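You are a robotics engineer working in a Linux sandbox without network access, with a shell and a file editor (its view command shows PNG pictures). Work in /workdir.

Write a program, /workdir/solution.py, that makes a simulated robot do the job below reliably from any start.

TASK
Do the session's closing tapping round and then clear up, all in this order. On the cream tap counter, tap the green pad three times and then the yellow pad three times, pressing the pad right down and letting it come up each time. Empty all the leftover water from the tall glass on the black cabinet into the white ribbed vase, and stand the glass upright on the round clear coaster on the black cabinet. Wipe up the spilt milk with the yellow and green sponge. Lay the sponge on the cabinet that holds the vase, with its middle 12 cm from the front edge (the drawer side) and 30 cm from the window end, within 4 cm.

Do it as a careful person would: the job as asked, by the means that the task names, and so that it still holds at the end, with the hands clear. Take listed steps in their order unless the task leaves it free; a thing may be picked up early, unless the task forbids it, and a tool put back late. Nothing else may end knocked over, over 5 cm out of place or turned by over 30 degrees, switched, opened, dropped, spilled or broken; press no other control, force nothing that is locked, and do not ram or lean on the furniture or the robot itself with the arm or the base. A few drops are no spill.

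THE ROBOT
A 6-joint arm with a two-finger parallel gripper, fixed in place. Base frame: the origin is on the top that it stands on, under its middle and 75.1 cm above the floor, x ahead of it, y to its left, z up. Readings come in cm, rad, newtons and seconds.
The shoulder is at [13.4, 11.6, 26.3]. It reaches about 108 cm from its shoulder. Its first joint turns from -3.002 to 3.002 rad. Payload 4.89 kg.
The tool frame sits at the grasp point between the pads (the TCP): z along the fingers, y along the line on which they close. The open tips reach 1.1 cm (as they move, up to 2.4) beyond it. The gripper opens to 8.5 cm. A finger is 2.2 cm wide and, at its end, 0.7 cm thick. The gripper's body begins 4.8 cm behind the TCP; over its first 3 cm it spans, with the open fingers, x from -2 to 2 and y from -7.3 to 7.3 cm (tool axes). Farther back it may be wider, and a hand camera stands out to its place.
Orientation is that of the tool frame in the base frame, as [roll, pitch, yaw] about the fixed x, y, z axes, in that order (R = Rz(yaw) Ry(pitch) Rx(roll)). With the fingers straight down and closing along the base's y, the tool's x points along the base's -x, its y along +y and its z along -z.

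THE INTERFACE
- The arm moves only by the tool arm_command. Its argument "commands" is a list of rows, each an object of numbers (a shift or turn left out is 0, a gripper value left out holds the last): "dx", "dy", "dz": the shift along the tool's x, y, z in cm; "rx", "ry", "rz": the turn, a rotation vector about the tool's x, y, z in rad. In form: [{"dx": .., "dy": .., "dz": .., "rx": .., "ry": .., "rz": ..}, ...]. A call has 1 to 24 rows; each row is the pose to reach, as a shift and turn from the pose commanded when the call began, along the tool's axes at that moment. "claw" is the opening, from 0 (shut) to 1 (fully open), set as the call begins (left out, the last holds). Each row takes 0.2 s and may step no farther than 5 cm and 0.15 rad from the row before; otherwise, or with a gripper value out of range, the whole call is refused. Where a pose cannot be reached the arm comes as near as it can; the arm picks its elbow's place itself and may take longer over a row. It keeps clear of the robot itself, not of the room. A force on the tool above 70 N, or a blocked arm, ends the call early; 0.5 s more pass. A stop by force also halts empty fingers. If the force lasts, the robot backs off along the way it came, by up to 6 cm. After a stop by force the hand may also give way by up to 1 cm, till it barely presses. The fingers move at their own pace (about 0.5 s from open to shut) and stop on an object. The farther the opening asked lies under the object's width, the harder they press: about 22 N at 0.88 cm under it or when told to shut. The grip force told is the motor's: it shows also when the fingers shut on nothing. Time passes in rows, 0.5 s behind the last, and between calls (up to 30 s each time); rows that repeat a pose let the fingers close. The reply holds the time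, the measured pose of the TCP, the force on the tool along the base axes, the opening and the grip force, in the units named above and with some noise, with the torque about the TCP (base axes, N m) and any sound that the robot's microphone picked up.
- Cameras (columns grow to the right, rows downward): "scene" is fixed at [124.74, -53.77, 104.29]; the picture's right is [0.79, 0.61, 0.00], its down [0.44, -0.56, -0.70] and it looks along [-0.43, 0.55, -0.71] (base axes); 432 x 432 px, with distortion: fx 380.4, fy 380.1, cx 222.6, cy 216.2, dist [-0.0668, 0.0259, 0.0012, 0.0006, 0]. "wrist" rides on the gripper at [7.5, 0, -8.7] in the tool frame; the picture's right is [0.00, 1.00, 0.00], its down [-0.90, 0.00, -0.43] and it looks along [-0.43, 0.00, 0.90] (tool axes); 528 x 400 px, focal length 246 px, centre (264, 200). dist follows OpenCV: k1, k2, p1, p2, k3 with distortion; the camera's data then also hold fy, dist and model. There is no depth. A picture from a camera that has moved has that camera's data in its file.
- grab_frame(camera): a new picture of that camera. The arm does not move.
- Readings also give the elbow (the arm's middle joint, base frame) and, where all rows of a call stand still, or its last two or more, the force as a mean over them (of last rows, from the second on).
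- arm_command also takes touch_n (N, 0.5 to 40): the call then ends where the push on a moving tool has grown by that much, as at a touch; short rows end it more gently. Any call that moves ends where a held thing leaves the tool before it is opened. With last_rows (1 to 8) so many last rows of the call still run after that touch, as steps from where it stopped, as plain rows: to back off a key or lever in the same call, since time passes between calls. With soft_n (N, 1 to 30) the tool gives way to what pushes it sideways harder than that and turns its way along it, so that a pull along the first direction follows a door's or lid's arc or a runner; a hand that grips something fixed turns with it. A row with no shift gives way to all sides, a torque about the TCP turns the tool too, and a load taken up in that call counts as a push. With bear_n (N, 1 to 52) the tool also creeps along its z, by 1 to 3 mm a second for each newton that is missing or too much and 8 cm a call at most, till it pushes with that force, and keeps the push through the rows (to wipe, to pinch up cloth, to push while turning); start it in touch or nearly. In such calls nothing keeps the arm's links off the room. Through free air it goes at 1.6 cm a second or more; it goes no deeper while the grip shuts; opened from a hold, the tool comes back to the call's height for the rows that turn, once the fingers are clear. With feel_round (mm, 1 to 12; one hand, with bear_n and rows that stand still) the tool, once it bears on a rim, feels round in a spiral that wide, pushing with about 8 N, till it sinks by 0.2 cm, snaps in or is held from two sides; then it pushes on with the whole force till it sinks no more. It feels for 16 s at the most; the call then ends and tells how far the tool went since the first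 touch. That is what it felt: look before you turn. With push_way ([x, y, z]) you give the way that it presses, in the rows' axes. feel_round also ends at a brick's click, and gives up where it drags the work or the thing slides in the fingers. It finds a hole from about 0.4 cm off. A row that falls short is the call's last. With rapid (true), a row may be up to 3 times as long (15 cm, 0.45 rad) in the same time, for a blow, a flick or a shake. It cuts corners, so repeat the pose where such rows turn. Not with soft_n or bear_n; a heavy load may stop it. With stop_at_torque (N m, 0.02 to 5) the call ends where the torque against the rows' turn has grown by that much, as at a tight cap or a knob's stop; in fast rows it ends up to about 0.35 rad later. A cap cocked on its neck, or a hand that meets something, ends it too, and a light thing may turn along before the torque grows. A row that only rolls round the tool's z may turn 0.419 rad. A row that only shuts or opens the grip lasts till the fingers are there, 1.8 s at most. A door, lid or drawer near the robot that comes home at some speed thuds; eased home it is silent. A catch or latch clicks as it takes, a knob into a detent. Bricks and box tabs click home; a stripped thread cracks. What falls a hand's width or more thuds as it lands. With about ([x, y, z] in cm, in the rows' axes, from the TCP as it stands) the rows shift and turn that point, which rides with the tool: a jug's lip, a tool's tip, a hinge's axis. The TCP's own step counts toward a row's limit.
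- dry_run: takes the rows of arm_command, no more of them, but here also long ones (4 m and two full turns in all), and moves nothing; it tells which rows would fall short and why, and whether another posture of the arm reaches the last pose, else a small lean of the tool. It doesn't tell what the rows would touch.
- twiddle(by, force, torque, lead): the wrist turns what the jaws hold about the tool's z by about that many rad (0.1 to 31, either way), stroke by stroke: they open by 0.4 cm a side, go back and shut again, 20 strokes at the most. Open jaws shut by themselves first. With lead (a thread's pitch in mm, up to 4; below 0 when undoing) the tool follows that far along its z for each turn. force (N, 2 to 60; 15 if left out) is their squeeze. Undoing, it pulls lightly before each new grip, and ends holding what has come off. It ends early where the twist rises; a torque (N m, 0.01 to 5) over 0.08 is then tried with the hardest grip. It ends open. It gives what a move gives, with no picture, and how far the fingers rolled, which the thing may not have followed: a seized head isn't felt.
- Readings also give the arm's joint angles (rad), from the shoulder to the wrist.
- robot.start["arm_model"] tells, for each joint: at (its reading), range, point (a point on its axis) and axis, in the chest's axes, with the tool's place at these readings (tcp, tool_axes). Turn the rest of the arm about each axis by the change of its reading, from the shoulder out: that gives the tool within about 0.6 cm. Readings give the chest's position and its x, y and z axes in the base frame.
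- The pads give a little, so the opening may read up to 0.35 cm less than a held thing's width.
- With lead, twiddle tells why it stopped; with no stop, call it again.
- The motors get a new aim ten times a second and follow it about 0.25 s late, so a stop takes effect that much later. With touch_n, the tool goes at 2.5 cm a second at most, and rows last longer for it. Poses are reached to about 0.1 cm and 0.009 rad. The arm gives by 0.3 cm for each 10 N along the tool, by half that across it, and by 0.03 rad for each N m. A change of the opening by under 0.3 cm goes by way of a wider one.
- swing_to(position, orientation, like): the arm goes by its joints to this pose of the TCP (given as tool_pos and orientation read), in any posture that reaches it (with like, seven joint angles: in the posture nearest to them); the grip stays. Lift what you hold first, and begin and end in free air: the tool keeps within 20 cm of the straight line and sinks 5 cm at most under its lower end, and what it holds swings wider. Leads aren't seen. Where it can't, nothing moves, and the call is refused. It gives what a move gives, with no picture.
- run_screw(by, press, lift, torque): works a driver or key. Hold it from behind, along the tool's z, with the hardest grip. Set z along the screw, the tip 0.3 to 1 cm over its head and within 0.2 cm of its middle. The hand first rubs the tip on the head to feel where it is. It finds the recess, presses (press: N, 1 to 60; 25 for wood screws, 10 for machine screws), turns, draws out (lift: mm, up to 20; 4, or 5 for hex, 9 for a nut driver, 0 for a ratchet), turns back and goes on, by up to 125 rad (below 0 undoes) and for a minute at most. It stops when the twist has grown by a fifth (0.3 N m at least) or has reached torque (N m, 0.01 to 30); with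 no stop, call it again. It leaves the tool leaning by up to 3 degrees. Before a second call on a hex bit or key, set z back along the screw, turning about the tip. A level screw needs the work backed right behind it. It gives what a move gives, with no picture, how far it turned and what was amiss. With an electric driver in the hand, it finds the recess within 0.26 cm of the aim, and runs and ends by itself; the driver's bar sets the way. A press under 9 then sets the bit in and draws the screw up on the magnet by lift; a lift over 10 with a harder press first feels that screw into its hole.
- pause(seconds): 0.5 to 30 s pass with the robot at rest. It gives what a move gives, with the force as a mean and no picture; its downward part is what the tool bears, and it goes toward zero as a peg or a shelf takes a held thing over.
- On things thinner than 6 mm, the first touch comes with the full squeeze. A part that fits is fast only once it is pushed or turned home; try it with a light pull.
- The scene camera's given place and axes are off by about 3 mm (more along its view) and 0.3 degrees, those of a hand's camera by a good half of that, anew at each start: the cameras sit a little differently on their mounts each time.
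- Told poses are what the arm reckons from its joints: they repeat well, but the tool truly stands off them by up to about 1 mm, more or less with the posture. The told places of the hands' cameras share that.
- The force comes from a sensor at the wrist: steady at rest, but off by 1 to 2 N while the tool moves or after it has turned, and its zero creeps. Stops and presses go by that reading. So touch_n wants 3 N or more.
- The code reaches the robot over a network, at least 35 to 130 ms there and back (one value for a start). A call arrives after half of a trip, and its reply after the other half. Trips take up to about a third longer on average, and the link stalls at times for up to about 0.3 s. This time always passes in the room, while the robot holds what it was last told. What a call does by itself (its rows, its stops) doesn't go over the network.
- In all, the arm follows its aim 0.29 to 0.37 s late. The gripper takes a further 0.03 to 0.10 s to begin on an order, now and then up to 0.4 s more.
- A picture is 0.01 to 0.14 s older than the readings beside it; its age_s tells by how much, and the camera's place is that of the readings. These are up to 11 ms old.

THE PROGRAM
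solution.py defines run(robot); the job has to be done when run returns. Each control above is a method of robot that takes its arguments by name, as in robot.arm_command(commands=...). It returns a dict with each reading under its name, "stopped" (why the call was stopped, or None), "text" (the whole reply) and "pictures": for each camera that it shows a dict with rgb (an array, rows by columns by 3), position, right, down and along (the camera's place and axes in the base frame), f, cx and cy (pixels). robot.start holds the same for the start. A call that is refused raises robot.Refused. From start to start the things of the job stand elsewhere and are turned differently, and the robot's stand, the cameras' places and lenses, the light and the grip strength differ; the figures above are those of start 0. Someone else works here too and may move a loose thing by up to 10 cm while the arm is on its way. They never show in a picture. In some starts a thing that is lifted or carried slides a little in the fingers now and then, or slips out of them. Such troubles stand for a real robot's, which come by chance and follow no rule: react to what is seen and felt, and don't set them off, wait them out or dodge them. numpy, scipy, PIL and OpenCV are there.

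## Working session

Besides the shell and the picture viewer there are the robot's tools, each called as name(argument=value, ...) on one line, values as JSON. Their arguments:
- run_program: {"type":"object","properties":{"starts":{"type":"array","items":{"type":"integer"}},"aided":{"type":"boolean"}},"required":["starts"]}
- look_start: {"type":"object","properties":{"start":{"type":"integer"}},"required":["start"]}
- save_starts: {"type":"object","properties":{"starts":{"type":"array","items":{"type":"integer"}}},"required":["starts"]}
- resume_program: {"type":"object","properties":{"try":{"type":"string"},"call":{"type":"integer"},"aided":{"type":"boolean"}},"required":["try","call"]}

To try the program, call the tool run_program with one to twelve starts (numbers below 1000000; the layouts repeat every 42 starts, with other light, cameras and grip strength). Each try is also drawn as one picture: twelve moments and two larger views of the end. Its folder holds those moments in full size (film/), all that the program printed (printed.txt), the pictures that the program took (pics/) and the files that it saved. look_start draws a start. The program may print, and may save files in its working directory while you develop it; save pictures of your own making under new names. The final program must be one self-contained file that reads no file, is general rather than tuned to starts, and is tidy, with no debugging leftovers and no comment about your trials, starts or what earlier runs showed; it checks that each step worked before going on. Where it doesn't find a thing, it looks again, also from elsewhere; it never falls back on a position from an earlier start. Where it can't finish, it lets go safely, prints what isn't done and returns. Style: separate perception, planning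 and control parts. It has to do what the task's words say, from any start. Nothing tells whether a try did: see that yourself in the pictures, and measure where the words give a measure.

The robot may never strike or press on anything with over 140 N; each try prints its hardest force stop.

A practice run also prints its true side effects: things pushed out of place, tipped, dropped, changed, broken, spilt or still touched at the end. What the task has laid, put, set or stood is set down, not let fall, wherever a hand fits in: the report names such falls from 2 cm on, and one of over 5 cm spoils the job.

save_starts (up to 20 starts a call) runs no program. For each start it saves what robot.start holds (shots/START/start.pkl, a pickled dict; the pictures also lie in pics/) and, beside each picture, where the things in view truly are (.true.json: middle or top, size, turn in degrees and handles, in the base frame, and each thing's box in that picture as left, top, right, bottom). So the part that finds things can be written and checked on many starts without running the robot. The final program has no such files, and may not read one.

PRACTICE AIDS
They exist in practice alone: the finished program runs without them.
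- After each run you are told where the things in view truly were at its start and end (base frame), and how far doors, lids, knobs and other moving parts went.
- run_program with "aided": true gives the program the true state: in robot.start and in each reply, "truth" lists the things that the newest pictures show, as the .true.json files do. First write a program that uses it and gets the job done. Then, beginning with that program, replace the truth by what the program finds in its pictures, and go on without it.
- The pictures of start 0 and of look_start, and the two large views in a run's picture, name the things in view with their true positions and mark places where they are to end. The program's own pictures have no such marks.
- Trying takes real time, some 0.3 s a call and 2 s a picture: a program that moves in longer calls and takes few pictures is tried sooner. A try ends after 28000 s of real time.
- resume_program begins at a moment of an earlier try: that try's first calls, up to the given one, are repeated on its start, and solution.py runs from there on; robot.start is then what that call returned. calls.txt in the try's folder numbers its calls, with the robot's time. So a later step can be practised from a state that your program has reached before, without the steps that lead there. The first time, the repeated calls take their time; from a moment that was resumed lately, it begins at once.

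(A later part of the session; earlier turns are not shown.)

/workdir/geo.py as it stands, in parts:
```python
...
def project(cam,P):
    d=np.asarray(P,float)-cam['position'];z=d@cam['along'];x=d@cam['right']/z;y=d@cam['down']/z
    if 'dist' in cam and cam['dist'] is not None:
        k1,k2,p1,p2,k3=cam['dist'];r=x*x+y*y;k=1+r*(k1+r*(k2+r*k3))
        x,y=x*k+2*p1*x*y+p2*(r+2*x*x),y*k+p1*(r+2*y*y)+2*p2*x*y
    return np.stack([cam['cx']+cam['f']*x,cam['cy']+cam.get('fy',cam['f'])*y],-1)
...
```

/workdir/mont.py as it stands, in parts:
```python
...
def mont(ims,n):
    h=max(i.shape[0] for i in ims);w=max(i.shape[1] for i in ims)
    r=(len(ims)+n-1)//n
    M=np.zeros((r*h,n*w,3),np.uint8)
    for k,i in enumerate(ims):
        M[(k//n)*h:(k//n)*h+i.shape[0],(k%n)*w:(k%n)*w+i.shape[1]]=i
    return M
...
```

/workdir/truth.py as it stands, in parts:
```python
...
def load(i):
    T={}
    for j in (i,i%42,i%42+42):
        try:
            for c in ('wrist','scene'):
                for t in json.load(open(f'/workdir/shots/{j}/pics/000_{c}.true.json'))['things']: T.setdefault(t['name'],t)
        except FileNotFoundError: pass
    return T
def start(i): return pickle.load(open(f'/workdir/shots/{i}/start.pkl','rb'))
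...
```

View /workdir/tmp/a.png

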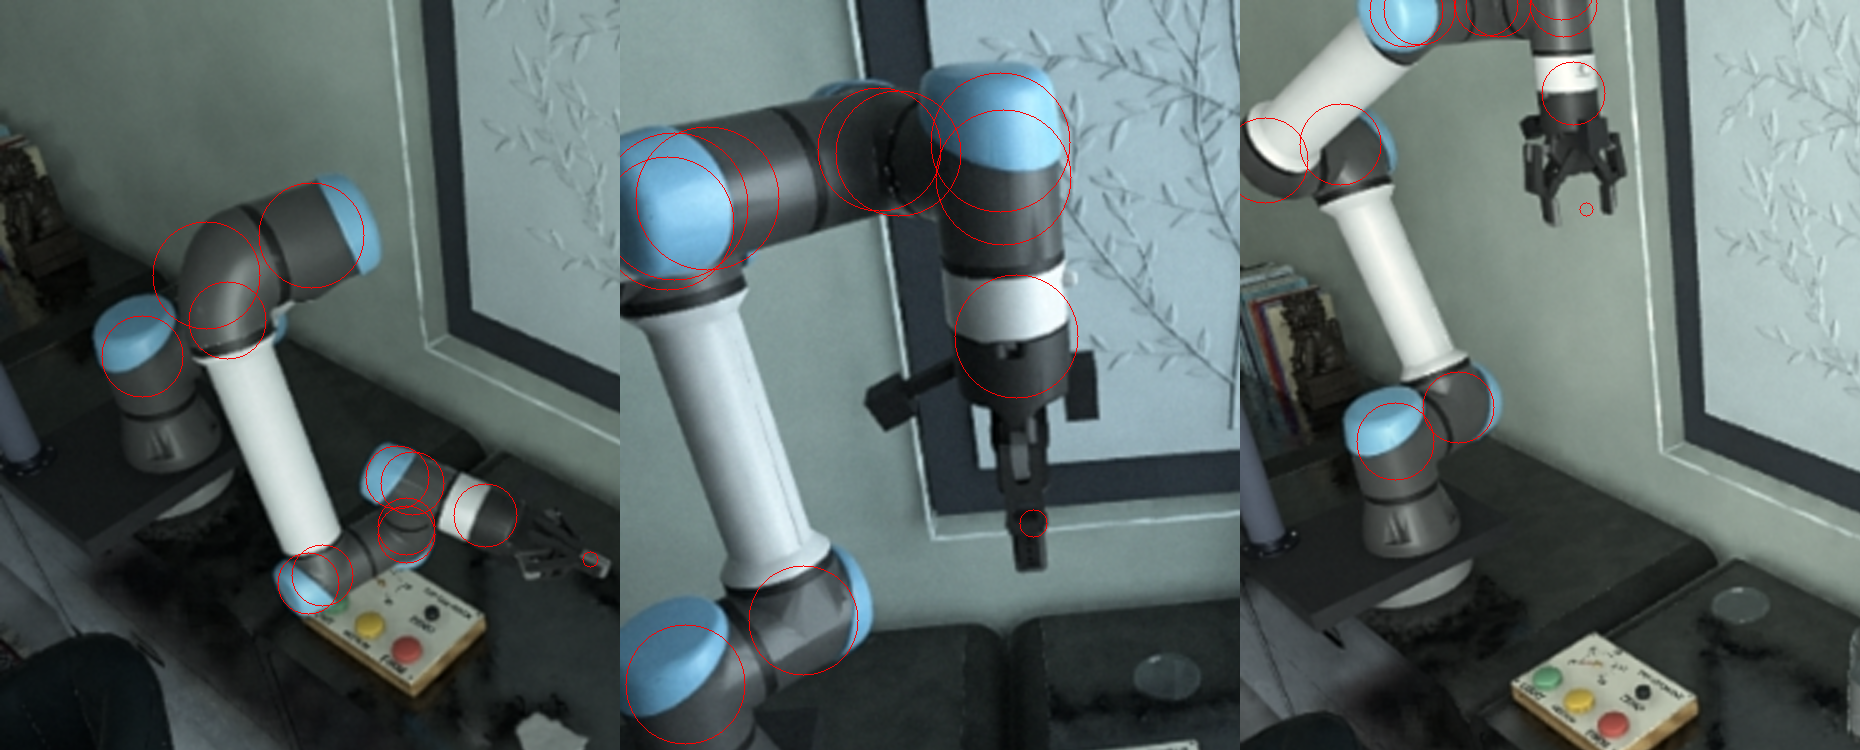

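```bash
cd /workdir; python3 - <<'E'
# vase profile by silhouettes: for each height the largest ring that is bright in every scene picture
import numpy as np,cv2,truth,geo
zs=np.arange(0.5,28,1.5);rs=np.arange(2,13,0.1);th=np.linspace(0,2*np.pi,72,endpoint=False)
out=[]
for i in (5,7,12,15,17,21,33,9,2,20,47,52):
    cam=truth.start(i)['pictures']['scene'];c=np.array(truth.load(i)['ribbed vase']['centre']);c[2]=0
    g=cam['rgb'].astype(np.float32).mean(2)
    row=[]
    for z in zs:
        P=c+np.stack([rs[:,None]*np.cos(th),rs[:,None]*np.sin(th),np.full((len(rs),72),z)],-1)
        uv=geo.project(cam,P).astype(np.float32);s=cv2.remap(g,uv[...,0],uv[...,1],cv2.INTER_LINEAR)
        d=c-cam['position'];near=np.cos(th)*d[0]+np.sin(th)*d[1]<20
        ok=(s[:,near]>75).mean(1)>0.93
        row.append(rs[ok].max() if ok.any() else 0)
    out.append(row)
print(np.c_[zs,np.median(out,0)].round(1).tolist())
E
cat > exp/core.py <<'E'
import numpy as np
UP=np.array([0,0,1.0])
def unit(v): return v/np.linalg.norm(v,axis=-1,keepdims=True)
def heading(az): az=np.asarray(az,float);return np.stack([np.cos(az),np.sin(az),0*az],-1)
def turn(axis,a):
    a=np.asarray(a,float);c,s=np.cos(a),np.sin(a);R=np.zeros(a.shape+(3,3));i,j=(axis+1)%3,(axis+2)%3
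    R[...,axis,axis]=1;R[...,i,i]=R[...,j,j]=c;R[...,j,i]=s;R[...,i,j]=-s;return R
def tool_axes(az,pitch,roll=0.0): return turn(2,az)@turn(1,np.pi/2+np.asarray(pitch))@turn(2,roll)
def dot(a,b): return (a*b).sum(-1)
LO=np.array([-2.967,-1.658,0.035,-1.152,-2.967,-3.054]);HI=np.array([2.967,1.955,2.862,4.765,2.967,3.054])
B=np.array([6,0,26.3]);L1,L2,D4,D5,D6=42.5,39.2,13.3,10.0,24.2
def ik(p,R,wrist=1):
    z=R[...,2];W=p-D6*z-B;r=np.hypot(W[...,0],W[...,1])
    q1=np.arctan2(W[...,1],W[...,0])-np.arcsin(np.minimum(1,D4/r));er=heading(q1);et=heading(q1+np.pi/2)
    q5=wrist*np.arccos(np.clip(dot(z,et),-1,1));ph=np.arctan2(-wrist*z[...,2],wrist*dot(z,er))
    d=np.sin(ph)[...,None]*er+np.cos(ph)[...,None]*UP
    V=W-D5*d;a,h=dot(V,er),V[...,2];c=(a*a+h*h-L1*L1-L2*L2)/(2*L1*L2)
    q3=np.arccos(np.clip(c,-1,1));q2=np.arctan2(a,h)-np.arctan2(L2*np.sin(q3),L1+L2*np.cos(q3))
    x=R[...,0];q6=np.arctan2(dot(x,np.cross(d,z)),-dot(x,d))
    q4=(q2+q3+np.pi/2-ph+1.34)%(2*np.pi)-1.34
    q=np.stack([q1,q2,q3,q4,q5,q6],-1)
    slack=np.minimum(np.minimum(q-LO,HI-q)[...,[0,1,3,4,5]].min(-1)*15,np.minimum(L1+L2-np.hypot(a,h),(HI[2]-q3)*15))
    slack=np.minimum(slack,np.minimum((np.abs(q5)-0.15)*15,r-D4-2))
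    return q,slack
HAND=np.array([[0,0,-20,4.4],[0,0,-16,4.3],[0,0,-12,4.2],[0,0,-9,3.9],[-4.3,0,-9.7,2.9],[8.2,0,-10,2.5],[0,5.2,-6.3,2.4],[0,-5.2,-6.3,2.4],[0,5.0,-3.2,1.8],[0,-5.0,-3.2,1.8],[0,4.3,-0.2,1.5],[0,-4.3,-0.2,1.5]])
def body(q,p,R):
    er=heading(q[...,0]);et=heading(q[...,0]+np.pi/2);d=lambda a:np.sin(a)[...,None]*er+np.cos(a)[...,None]*UP
    E=B+L1*d(q[...,1]);W1=E+L2*d(q[...,1]+q[...,2]);d5=d(q[...,1]+q[...,2]-q[...,3]+np.pi/2);W2=W1+D4*et;W=W2+D5*d5
    S=[(B+(E-B)*t+13.8*et,5.5) for t in (0,.2,.4,.6,.8)]+[(E+15*et,6.5),(E+et,6)]+[(E+(W1-E)*t+.7*et,4.4) for t in (.2,.4,.6,.8)]+[(W1-et,5.5),(W1+6*et,5),(W2-1.5*d5,5),(W2+5*d5,4.4),(W-1.5*R[...,2],4.9)]
    P=np.concatenate([np.stack([np.broadcast_to(s[0],W.shape) for s in S],-2),p[...,None,:]+HAND[:,:3]@np.swapaxes(R,-1,-2)],-2)
    return P,np.r_[[s[1] for s in S],HAND[:,3]]
def box(P,lo,hi):
    d=np.maximum(np.asarray(lo)-P,P-np.asarray(hi));return np.linalg.norm(np.maximum(d,0),axis=-1)+np.minimum(d.max(-1),0)
VASE=np.array([[0,0],[5.5,0],[9.0,5],[10.9,11],[11.3,16],[10.5,20.5],[8.4,24.3],[5.8,27.3],[0,27.3]])
def lathe(P,c,prof):
    X=np.stack([np.hypot(P[...,0]-c[0],P[...,1]-c[1]),P[...,2]],-1);e=np.diff(prof,axis=0);n=unit(np.c_[e[:,1],-e[:,0]])
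    return (X@n.T-dot(n,prof[:-1])).max(-1)
def cyl(r,h): return np.array([[0,0],[r,0],[r,h],[0,h]])
class Room:
    def __init__(s,o,yaw,counter,vase): s.o=np.asarray(o,float);s.R=turn(2,yaw);s.yaw=yaw;s.counter=(np.asarray(counter)-s.o)@s.R;s.vase=vase;s.extra=[]
    def dist(s,P,floor=True):
        Q=(P-s.o)@s.R
        D=[27.8-Q[...,1],47-Q[...,0],box(Q,[-54.7,21.5,18.2],[32,40,300]),box(Q,[s.counter[0]-11.5,s.counter[1]-8,-9],[s.counter[0]+11.5,s.counter[1]+8,5]),lathe(P,s.vase,VASE)]+[lathe(P,c,pr) for c,pr in s.extra]
        if floor: D.append(P[...,2])
        return np.min(D,0)
    def clear(s,p,R,wrist,held=None):
        p=np.broadcast_to(p,np.broadcast_shapes(p.shape,R.shape[:-1]));R=np.broadcast_to(R,p.shape+(3,))
        q,sl=ik(p,R,wrist);P,r=body(q,p,R)
        c=(s.dist(P)-r).min(-1)
        own=np.minimum(box(P[...,11:,:],[-20,-25,0],[16,14,10.5]),lathe(P[...,11:,:],B,cyl(7,33)))-r[11:]
        c=np.minimum(c,own.min(-1))
        dd=np.linalg.norm(P[...,13:,None,:]-P[...,None,:5,:],axis=-1)-r[13:,None]-r[:5];c=np.minimum(c,dd.min((-1,-2)))
        dd=np.linalg.norm(P[...,17:,None,:]-P[...,None,6:11,:],axis=-1)-r[17:,None]-r[6:11];c=np.minimum(c,dd.min((-1,-2))+1)
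        if held is not None:
            H=p[...,None,:]+held[:,:3]@np.swapaxes(R,-1,-2);c=np.minimum(c,(s.dist(H,False)-held[:,3]).min(-1))
        return c,sl,q
E
cat > exp/study1.py <<'E'
import sys;sys.path[:0]=['/workdir','/workdir/exp']
from core import *
import truth,geo
def room(i):
    T=truth.load(i);o,R=geo.cab(i);yaw=np.arctan2(R[1,0],R[0,0]);g=lambda n:np.array(T[n]['centre'])*[1,1,0]
    return Room(o,yaw,g('yellow tapping pad')+4*R[:,1],g('ribbed vase')),g('tall glass'),g('glass coaster'),g('sponge')
az=np.radians(np.arange(-90,140,4.))
cfgs=[(1,0,25,11),(1,np.pi,25,11),(-1,np.pi,10,9),(-1,np.pi,20,9)]
if __name__=='__main__':
  for i in range(42):
    rm,g,c,sp=room(i);line=f'{i:2d}'
    for wrist,roll,al,h in cfgs:
        line+=' |'
        for tgt,z in ((g,0),(c,0.9)):
            R=tool_axes(az+rm.yaw,np.radians(al),roll)
            back=np.array([0,4,8])[:,None,None]*heading(az+rm.yaw)
            cl,sl,q=rm.clear(tgt+[0,0,h+z]-back,R,wrist)
            s=np.minimum(cl,sl).min(0);k=s.argmax();ok=np.degrees(az[s>1])
            line+=f' {s[k]:4.1f}@{np.degrees(az[k]):4.0f}[{len(ok):2d}]'
        # pour
        al_=np.radians(al);G=tool_axes(0,al_,roll)
        tau=np.radians([45,60,75,90,105,115.])[:,None,None];psi=np.radians(np.arange(-180,180,5.))[None,:,None];be=np.radians(np.r_[-140:-39:10,40:141:10])[None,None,:]
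        Rg=turn(2,psi)@turn(1,tau)@turn(2,-be)
        lip=rm.vase-2*heading(psi+0*tau+0*be)+(27.2+np.array([6,5,4,4,4,4.])[:,None,None,None])*UP
        lipg=3.4*heading(be)+15.8*UP
        p=lip+np.einsum('...ij,...j->...i',Rg,np.array([0,0,h])-lipg+0*lip)
        held=np.array([np.r_[G.T@[0,0,zz-h],3.5] for zz in (3,6,9,12.5)])
        cl,sl,q=rm.clear(p,Rg@G,wrist,held);jump=np.abs(np.diff(q,axis=0)).max((0,-1))
        s=np.minimum(cl,sl).min(0)-10*(jump>1);k=np.unravel_index(s.argmax(),s.shape)
        line+=f' {s[k]:4.1f} {np.degrees(psi.ravel()[k[0]]-rm.yaw):4.0f} {np.degrees(be.ravel()[k[1]]):4.0f}'
    print(line)
E
python3 exp/study1.py
```

```text
[[0.5, 2.4], [2.0, 3.6], [3.5, 4.5], [5.0, 5.3], [6.5, 5.9], [8.0, 6.8], [9.5, 7.5], [11.0, 8.0], [12.5, 8.8], [14.0, 10.3], [15.5, 10.8], [17.0, 11.2], [18.5, 11.4], [20.0, 11.4], [21.5, 11.7], [23.0, 12.4], [24.5, 12.9], [26.0, 12.9], [27.5, 12.9]]
 0 |  2.9@  50[27]  2.8@ 138[23]  1.2   95   50 |  2.9@  50[20]  5.2@ 138[23]  1.2   95   50 |  3.5@ -14[20]  4.4@   2[13] -0.8  -65  -80 |  5.4@ -10[22]  5.4@   6[25] -0.8   90   80
 1 |  5.3@  82[24]  3.9@  90[24]  1.2   95   50 |  6.9@  94[27]  3.1@  90[23]  1.2   95   50 |  3.5@ -26[10]  2.7@  58[11] -0.8  -65  -80 |  4.8@ -26[14]  3.2@  70[14] -1.1   80   90
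 2 |  4.2@  62[29]  4.4@ 130[23]  1.2   95   50 |  4.2@  62[22]  5.5@ 114[23]  1.2   95   50 |  3.5@  -6[19]  4.4@  46[14] -0.8  -65  -80 |  5.4@  -2[21]  5.8@  46[24] -0.8   85   80
 3 |  3.8@  58[22]  5.2@  98[30]  1.2  100   50 |  3.8@  58[16]  5.2@  98[27]  1.2  100   50 |  3.5@   2[17]  4.4@  38[14] -0.8  -65  -80 |  5.4@  10[18]  5.4@  54[20] -1.1   80   90
 4 |  5.3@  90[25]  1.7@ 138[21]  1.4  100   40 |  5.7@ 122[37]  4.5@ 138[21]  1.4  100   40 |  2.7@ -30[ 5]  4.4@  -6[ 7] -0.4   90   70 |  2.7@ -30[12]  5.5@  -2[27] -0.8  -65  -80
 5 |  3.1@  54[28]  6.2@  94[42]  1.4  100   40 |  3.1@  54[20]  6.8@ 110[35]  1.4  100   40 |  3.5@ -10[19]  4.0@ -22[ 8] -0.4   95   70 |  5.4@  -6[21]  4.1@ -18[29] -0.8  -65  -80
 6 |  5.3@ 102[30]  1.2@ 138[19]  1.4  100   40 |  6.2@ 102[28]  4.4@ 138[19]  1.4  100   40 |  3.5@  18[13]  1.6@ -14[ 3]  0.0   80   60 |  5.4@  42[25]  3.2@ -10[ 3]  0.0   80   60
 7 |  5.3@ 118[24]  2.4@ 138[19]  1.3  100   40 |  6.2@ 118[28]  5.5@ 138[19]  1.3  100   40 |  3.5@  10[15]  4.4@   2[ 5] -0.8  -65  -80 |  5.4@  30[25]  4.4@   6[17] -0.8   90   80
 8 |  5.3@ 106[28]  4.0@  86[23]  1.4  100   40 |  6.9@ 106[29]  3.8@  90[23]  1.4  100   40 |  3.5@  14[14]  2.9@  50[10] -0.4   75   70 |  5.4@  26[24]  3.4@  58[21] -0.4   90   70
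 9 |  5.3@  98[24]  4.1@ 130[24] -1.1  110   70 |  6.7@ 106[24]  5.4@ 110[24] -1.1  110   70 |  3.5@  -2[12]  4.4@  46[13] -1.9  -70 -100 |  5.4@   2[14]  5.8@  50[20] -3.3  -95 -120
10 |  5.3@ 110[32]  2.0@  46[26] -1.3  110   70 |  5.9@ 106[26]  4.2@  62[25] -1.3  110   70 |  3.5@  18[15]  4.4@  -6[15] -1.9  -70 -100 |  5.4@  38[21]  6.0@  -2[23] -3.3  -45 -120
11 |  5.3@  82[26]  3.5@ 122[36]  1.2  100   50 |  7.2@  94[29]  6.9@ 138[31]  1.2  100   50 |  3.5@ -30[ 9]  4.4@  -2[11] -0.8   80   80 |  4.9@ -26[16]  6.3@   2[29] -0.9   85   80
12 |  5.3@  90[28]  2.6@ 130[23]  1.4  100   40 |  6.1@  94[27]  6.1@ 138[23]  1.4  100   40 |  3.5@  -6[11]  2.2@  -6[ 5]  0.0   85   60 |  5.4@  -2[21]  4.6@  -6[29]  0.0   90   60
13 |  5.3@  98[25]  3.8@  90[26] -0.8  110   70 |  6.5@ 106[23]  2.9@  90[25] -0.8  110   70 |  3.5@   2[13]  2.8@  62[10] -1.8   85   90 |  5.4@   6[16]  3.3@  70[18] -3.3 -100 -120
14 |  4.9@  86[28]  5.3@ 102[32]  1.4  100   40 |  4.9@  86[27]  5.3@ 102[25]  1.4  100   40 |  3.5@ -22[15]  4.4@  10[17] -0.5   95   70 |  5.4@ -22[22]  6.3@  34[21] -0.8  -65  -80
15 |  2.8@  54[18]  4.6@ 122[35]  1.4  100   40 |  2.8@  54[12]  7.8@ 138[29]  1.4  100   40 |  3.5@   6[17]  4.4@  -2[12] -0.4   80   70 |  5.3@  14[19]  6.3@   2[30] -0.4   90   70
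16 |  3.5@  58[25]  5.4@ 118[36]  1.4  100   40 |  3.5@  58[18]  8.2@ 134[29]  1.4  100   40 |  3.5@  -2[19]  4.4@  -2[12] -0.4   90   70 |  5.4@   2[20]  6.3@   2[28] -0.8  -65  -80
17 |  5.3@  86[21]  6.2@ 106[33]  0.8  110   60 |  7.2@ 102[29]  7.4@ 114[26]  0.8  110   60 |  3.1@ -26[ 6]  4.4@   6[15] -1.3  -60  -90 |  3.5@ -26[10]  6.3@  30[22] -1.8  100  100
18 |  5.3@  98[26]  4.3@  94[27]  1.4  100   40 |  7.5@ 122[32]  4.2@  90[25]  1.4  100   40 |  3.5@ -10[10]  3.8@  58[14] -0.8  -65  -80 |  5.4@  -6[16]  4.2@  66[19] -0.8   90   80
19 |  5.3@  90[17]  6.2@  98[25]  1.4  100   40 |  8.2@ 126[25]  6.3@  98[23]  1.4  100   40 |  3.5@  -6[ 9]  4.4@  22[12] -0.8   80   80 |  5.4@  -2[17]  5.6@  42[23] -0.8   80   80
20 |  4.6@ 118[31]  6.2@  98[40]  1.4  100   40 |  5.3@ 106[27]  9.0@ 114[33]  1.4  100   40 |  3.5@  26[13]  4.4@ -14[ 9] -0.8  -60  -80 |  5.1@  54[25]  5.9@ -10[27] -0.8   80   80
21 |  5.3@ 106[28]  4.1@ 130[22]  1.4  110   40 |  6.6@ 110[28]  5.8@ 126[22]  1.4  110   40 |  3.5@  10[15]  4.1@  10[11] -0.4   75   70 |  5.4@  30[25]  4.9@  46[24] -0.4   85   70
22 |  5.3@  98[25]  5.6@ 102[29]  1.4  100   40 |  7.8@ 130[33]  5.6@ 102[25]  1.4  100   40 |  3.5@ -10[ 9]  4.4@  22[15] -0.4  -60  -70 |  5.4@  -6[17]  5.8@  50[21] -0.4   75   70
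23 |  5.3@  74[26]  2.8@ 138[18]  1.4  100   40 |  7.0@ 106[42]  5.9@ 138[18]  1.4  100   40 |  1.3@ -62[ 1]  4.4@   2[ 5] -0.4  -60  -70 |  2.9@  82[11]  4.5@   6[13] -0.4   85   70
24 |  5.3@  98[27]  4.4@ 126[20]  1.4  100   40 |  7.8@ 118[27]  6.7@ 130[20]  1.4  100   40 |  3.5@   6[14]  4.4@   6[ 8]  0.0   80   60 |  5.4@  10[25]  4.6@  10[24]  0.0   90   60
25 |  4.6@  50[30]  3.7@ 122[18]  1.4  110   40 |  4.6@  50[26]  5.4@ 102[18]  1.4  115   40 |  3.5@ -14[16]  0.1@   2[ 0]  0.0   90   60 |  5.4@ -10[22]  1.1@  10[ 1] -0.4   75   70
26 |  4.2@  58[26]  6.2@  98[35]  1.3  100   40 |  4.2@  58[19]  8.7@ 114[29]  1.3  100   40 |  3.5@  -2[17]  4.4@   2[13] -0.8  -65  -80 |  5.4@   2[19]  6.3@  10[24] -0.8   85   80
27 |  4.6@  62[28]  3.5@  90[25]  1.4  110   40 |  4.6@  62[24]  2.5@  90[21]  1.4  110   40 |  3.5@ -10[15]  2.4@  62[ 8] -0.4   90   70 |  5.4@  -6[22]  3.1@  74[19] -0.8  -55  -80
28 |  5.3@ 102[31]  5.0@ 122[35]  1.4  100   40 |  6.9@ 110[27]  7.7@ 130[29]  1.4  100   40 |  3.5@   6[15]  4.4@   2[13] -0.4   90   70 |  5.4@  14[22]  6.3@  18[28] -0.8  -65  -80
29 |  5.3@ 106[33]  3.9@ 134[24]  0.8  105   60 |  5.6@ 106[28]  5.6@ 122[24]  0.8  105   60 |  3.5@  22[15]  4.4@  46[14] -1.3  -60  -90 |  5.4@  54[21]  6.3@  46[23] -1.7   95  100
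30 |  5.3@  98[32]  1.3@ 138[21]  1.2  105   50 |  8.3@ 118[29]  4.3@ 138[21]  1.2  105   50 |  3.5@   2[13]  4.4@ -10[ 5] -0.8   85   80 |  5.4@   6[21]  5.5@  -6[28] -1.1   90   90
31 |  5.3@  98[30]  4.0@ 122[17]  1.4  100   40 |  5.7@  98[26]  5.4@  94[17]  1.4  100   40 |  3.5@   6[16]  2.0@  10[ 1] -0.4  -60  -70 |  5.4@  18[21]  2.3@  62[ 4] -0.4   90   70
32 |  5.3@  98[29]  4.8@ 122[30]  1.4  105   40 |  8.3@ 118[30]  5.5@ 110[27]  1.4  105   40 |  3.5@   2[12]  4.4@  18[15] -0.8   75   80 |  5.4@   6[20]  5.9@  50[26] -0.8   85   80
33 |  3.8@  -6[14]  6.2@ 106[33]  1.4  100   40 |  4.0@ 138[33]  6.3@ 106[26]  1.4  100   40 |  3.5@ -14[ 8]  4.4@   6[15] -0.8  -60  -80 |  4.0@ -14[10]  6.3@  30[21] -0.8   90   80
34 |  5.3@  98[23]  3.2@ -10[37] -0.1  110   70 |  6.9@ 106[25]  4.2@ 138[34] -0.1  110   70 |  3.5@  -6[11]  4.4@ -14[11] -1.3  -65  -90 |  5.4@  -2[13]  5.0@ -10[27] -2.8  -90 -110
35 |  0.3@ 138[ 0]  3.8@ 126[16]  1.4  100   40 |  3.4@ 138[22]  5.4@ 102[16]  1.4  100   40 |  0.4@ -14[ 0]  2.4@   6[ 3]  0.0   90   60 |  3.5@ -14[ 3]  1.8@  10[ 2] -0.4  -60  -70
36 |  5.3@ 106[31]  6.2@  94[41]  1.4  100   40 |  6.0@ 106[28]  8.3@ 118[34]  1.4  100   40 |  3.5@  14[15]  4.4@ -14[ 9] -0.4   90   70 |  5.4@  38[24]  5.3@ -14[28] -0.4   90   70
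37 |  4.7@  58[20]  6.2@  86[39]  1.4  120   40 |  4.7@  58[17]  7.9@  94[33]  1.4  120   40 |  3.5@  18[13]  4.4@ -10[ 8]  0.0   80   60 |  5.4@  30[16]  5.4@ -10[26]  0.0   80   60
38 |  5.3@  86[25]  1.5@ 138[23]  1.4  100   40 |  6.3@ 122[38]  4.2@ 138[23]  1.4  100   40 |  2.1@ -34[ 3]  4.4@ -14[ 4] -0.4   80   70 |  2.6@  90[12]  4.4@ -14[31] -0.4   90   70
39 |  5.3@  86[28]  6.2@ 106[33]  1.4  110   40 |  8.1@ 122[34]  6.5@ 110[28]  1.4  110   40 |  3.5@ -18[ 9]  4.4@  10[15]  0.0   85   60 |  4.8@ -14[16]  6.2@  38[26]  0.0   90   60
40 |  5.3@  90[25]  6.2@ 106[32] -0.8  110   70 |  6.7@  98[27]  6.9@ 110[25] -0.8  110   70 |  3.5@ -22[10]  4.4@  10[17] -1.8   85   90 |  5.2@ -18[15]  6.3@  34[20] -3.3 -100 -120
41 |  5.3@  90[23]  2.3@ 134[22]  1.4  100   40 |  8.3@ 110[26]  5.0@ 138[22]  1.4  100   40 |  3.5@ -10[10]  4.0@  -2[10] -0.4   90   70 |  5.4@  -6[15]  5.0@  -2[28] -0.8  100   80
```

```bash
cd /workdir; python3 - <<'E'
import pickle,cv2,mont,geo,numpy as np,truth
P=pickle.load(open('runs/007_start0/pics.pkl','rb'))
V=np.array([[4.6,0],[7.4,4],[9.6,8.5],[10.9,13],[11.2,17],[10.4,21],[8.4,24.5],[5.7,27.2]])
G=np.array([[2.6,0],[3.2,0.8],[3.4,2.2],[3.4,9],[3.4,15.8]])
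th=np.linspace(0,2*np.pi,50);ims=[]
for cam in (P[0],P[1],P[6]):
    im=cv2.resize(cam['rgb'][...,::-1],None,fx=2,fy=2,interpolation=cv2.INTER_CUBIC)
    for c,pr in (((104.4,17.9),V),((86.45,16.85),G)):
        for r,z in pr:
            uv=(geo.project(cam,np.c_[c[0]+r*np.cos(th),c[1]+r*np.sin(th),0*th+z])+.5)*2
            for a in uv: cv2.circle(im,tuple(np.round(a-.5).astype(int).tolist()),1,(0,0,255),-1)
    ims.append(im[:700,270:830])
cv2.imwrite('tmp/a.png',mont.mont(ims,3))
E
```

```text
(no output)
```

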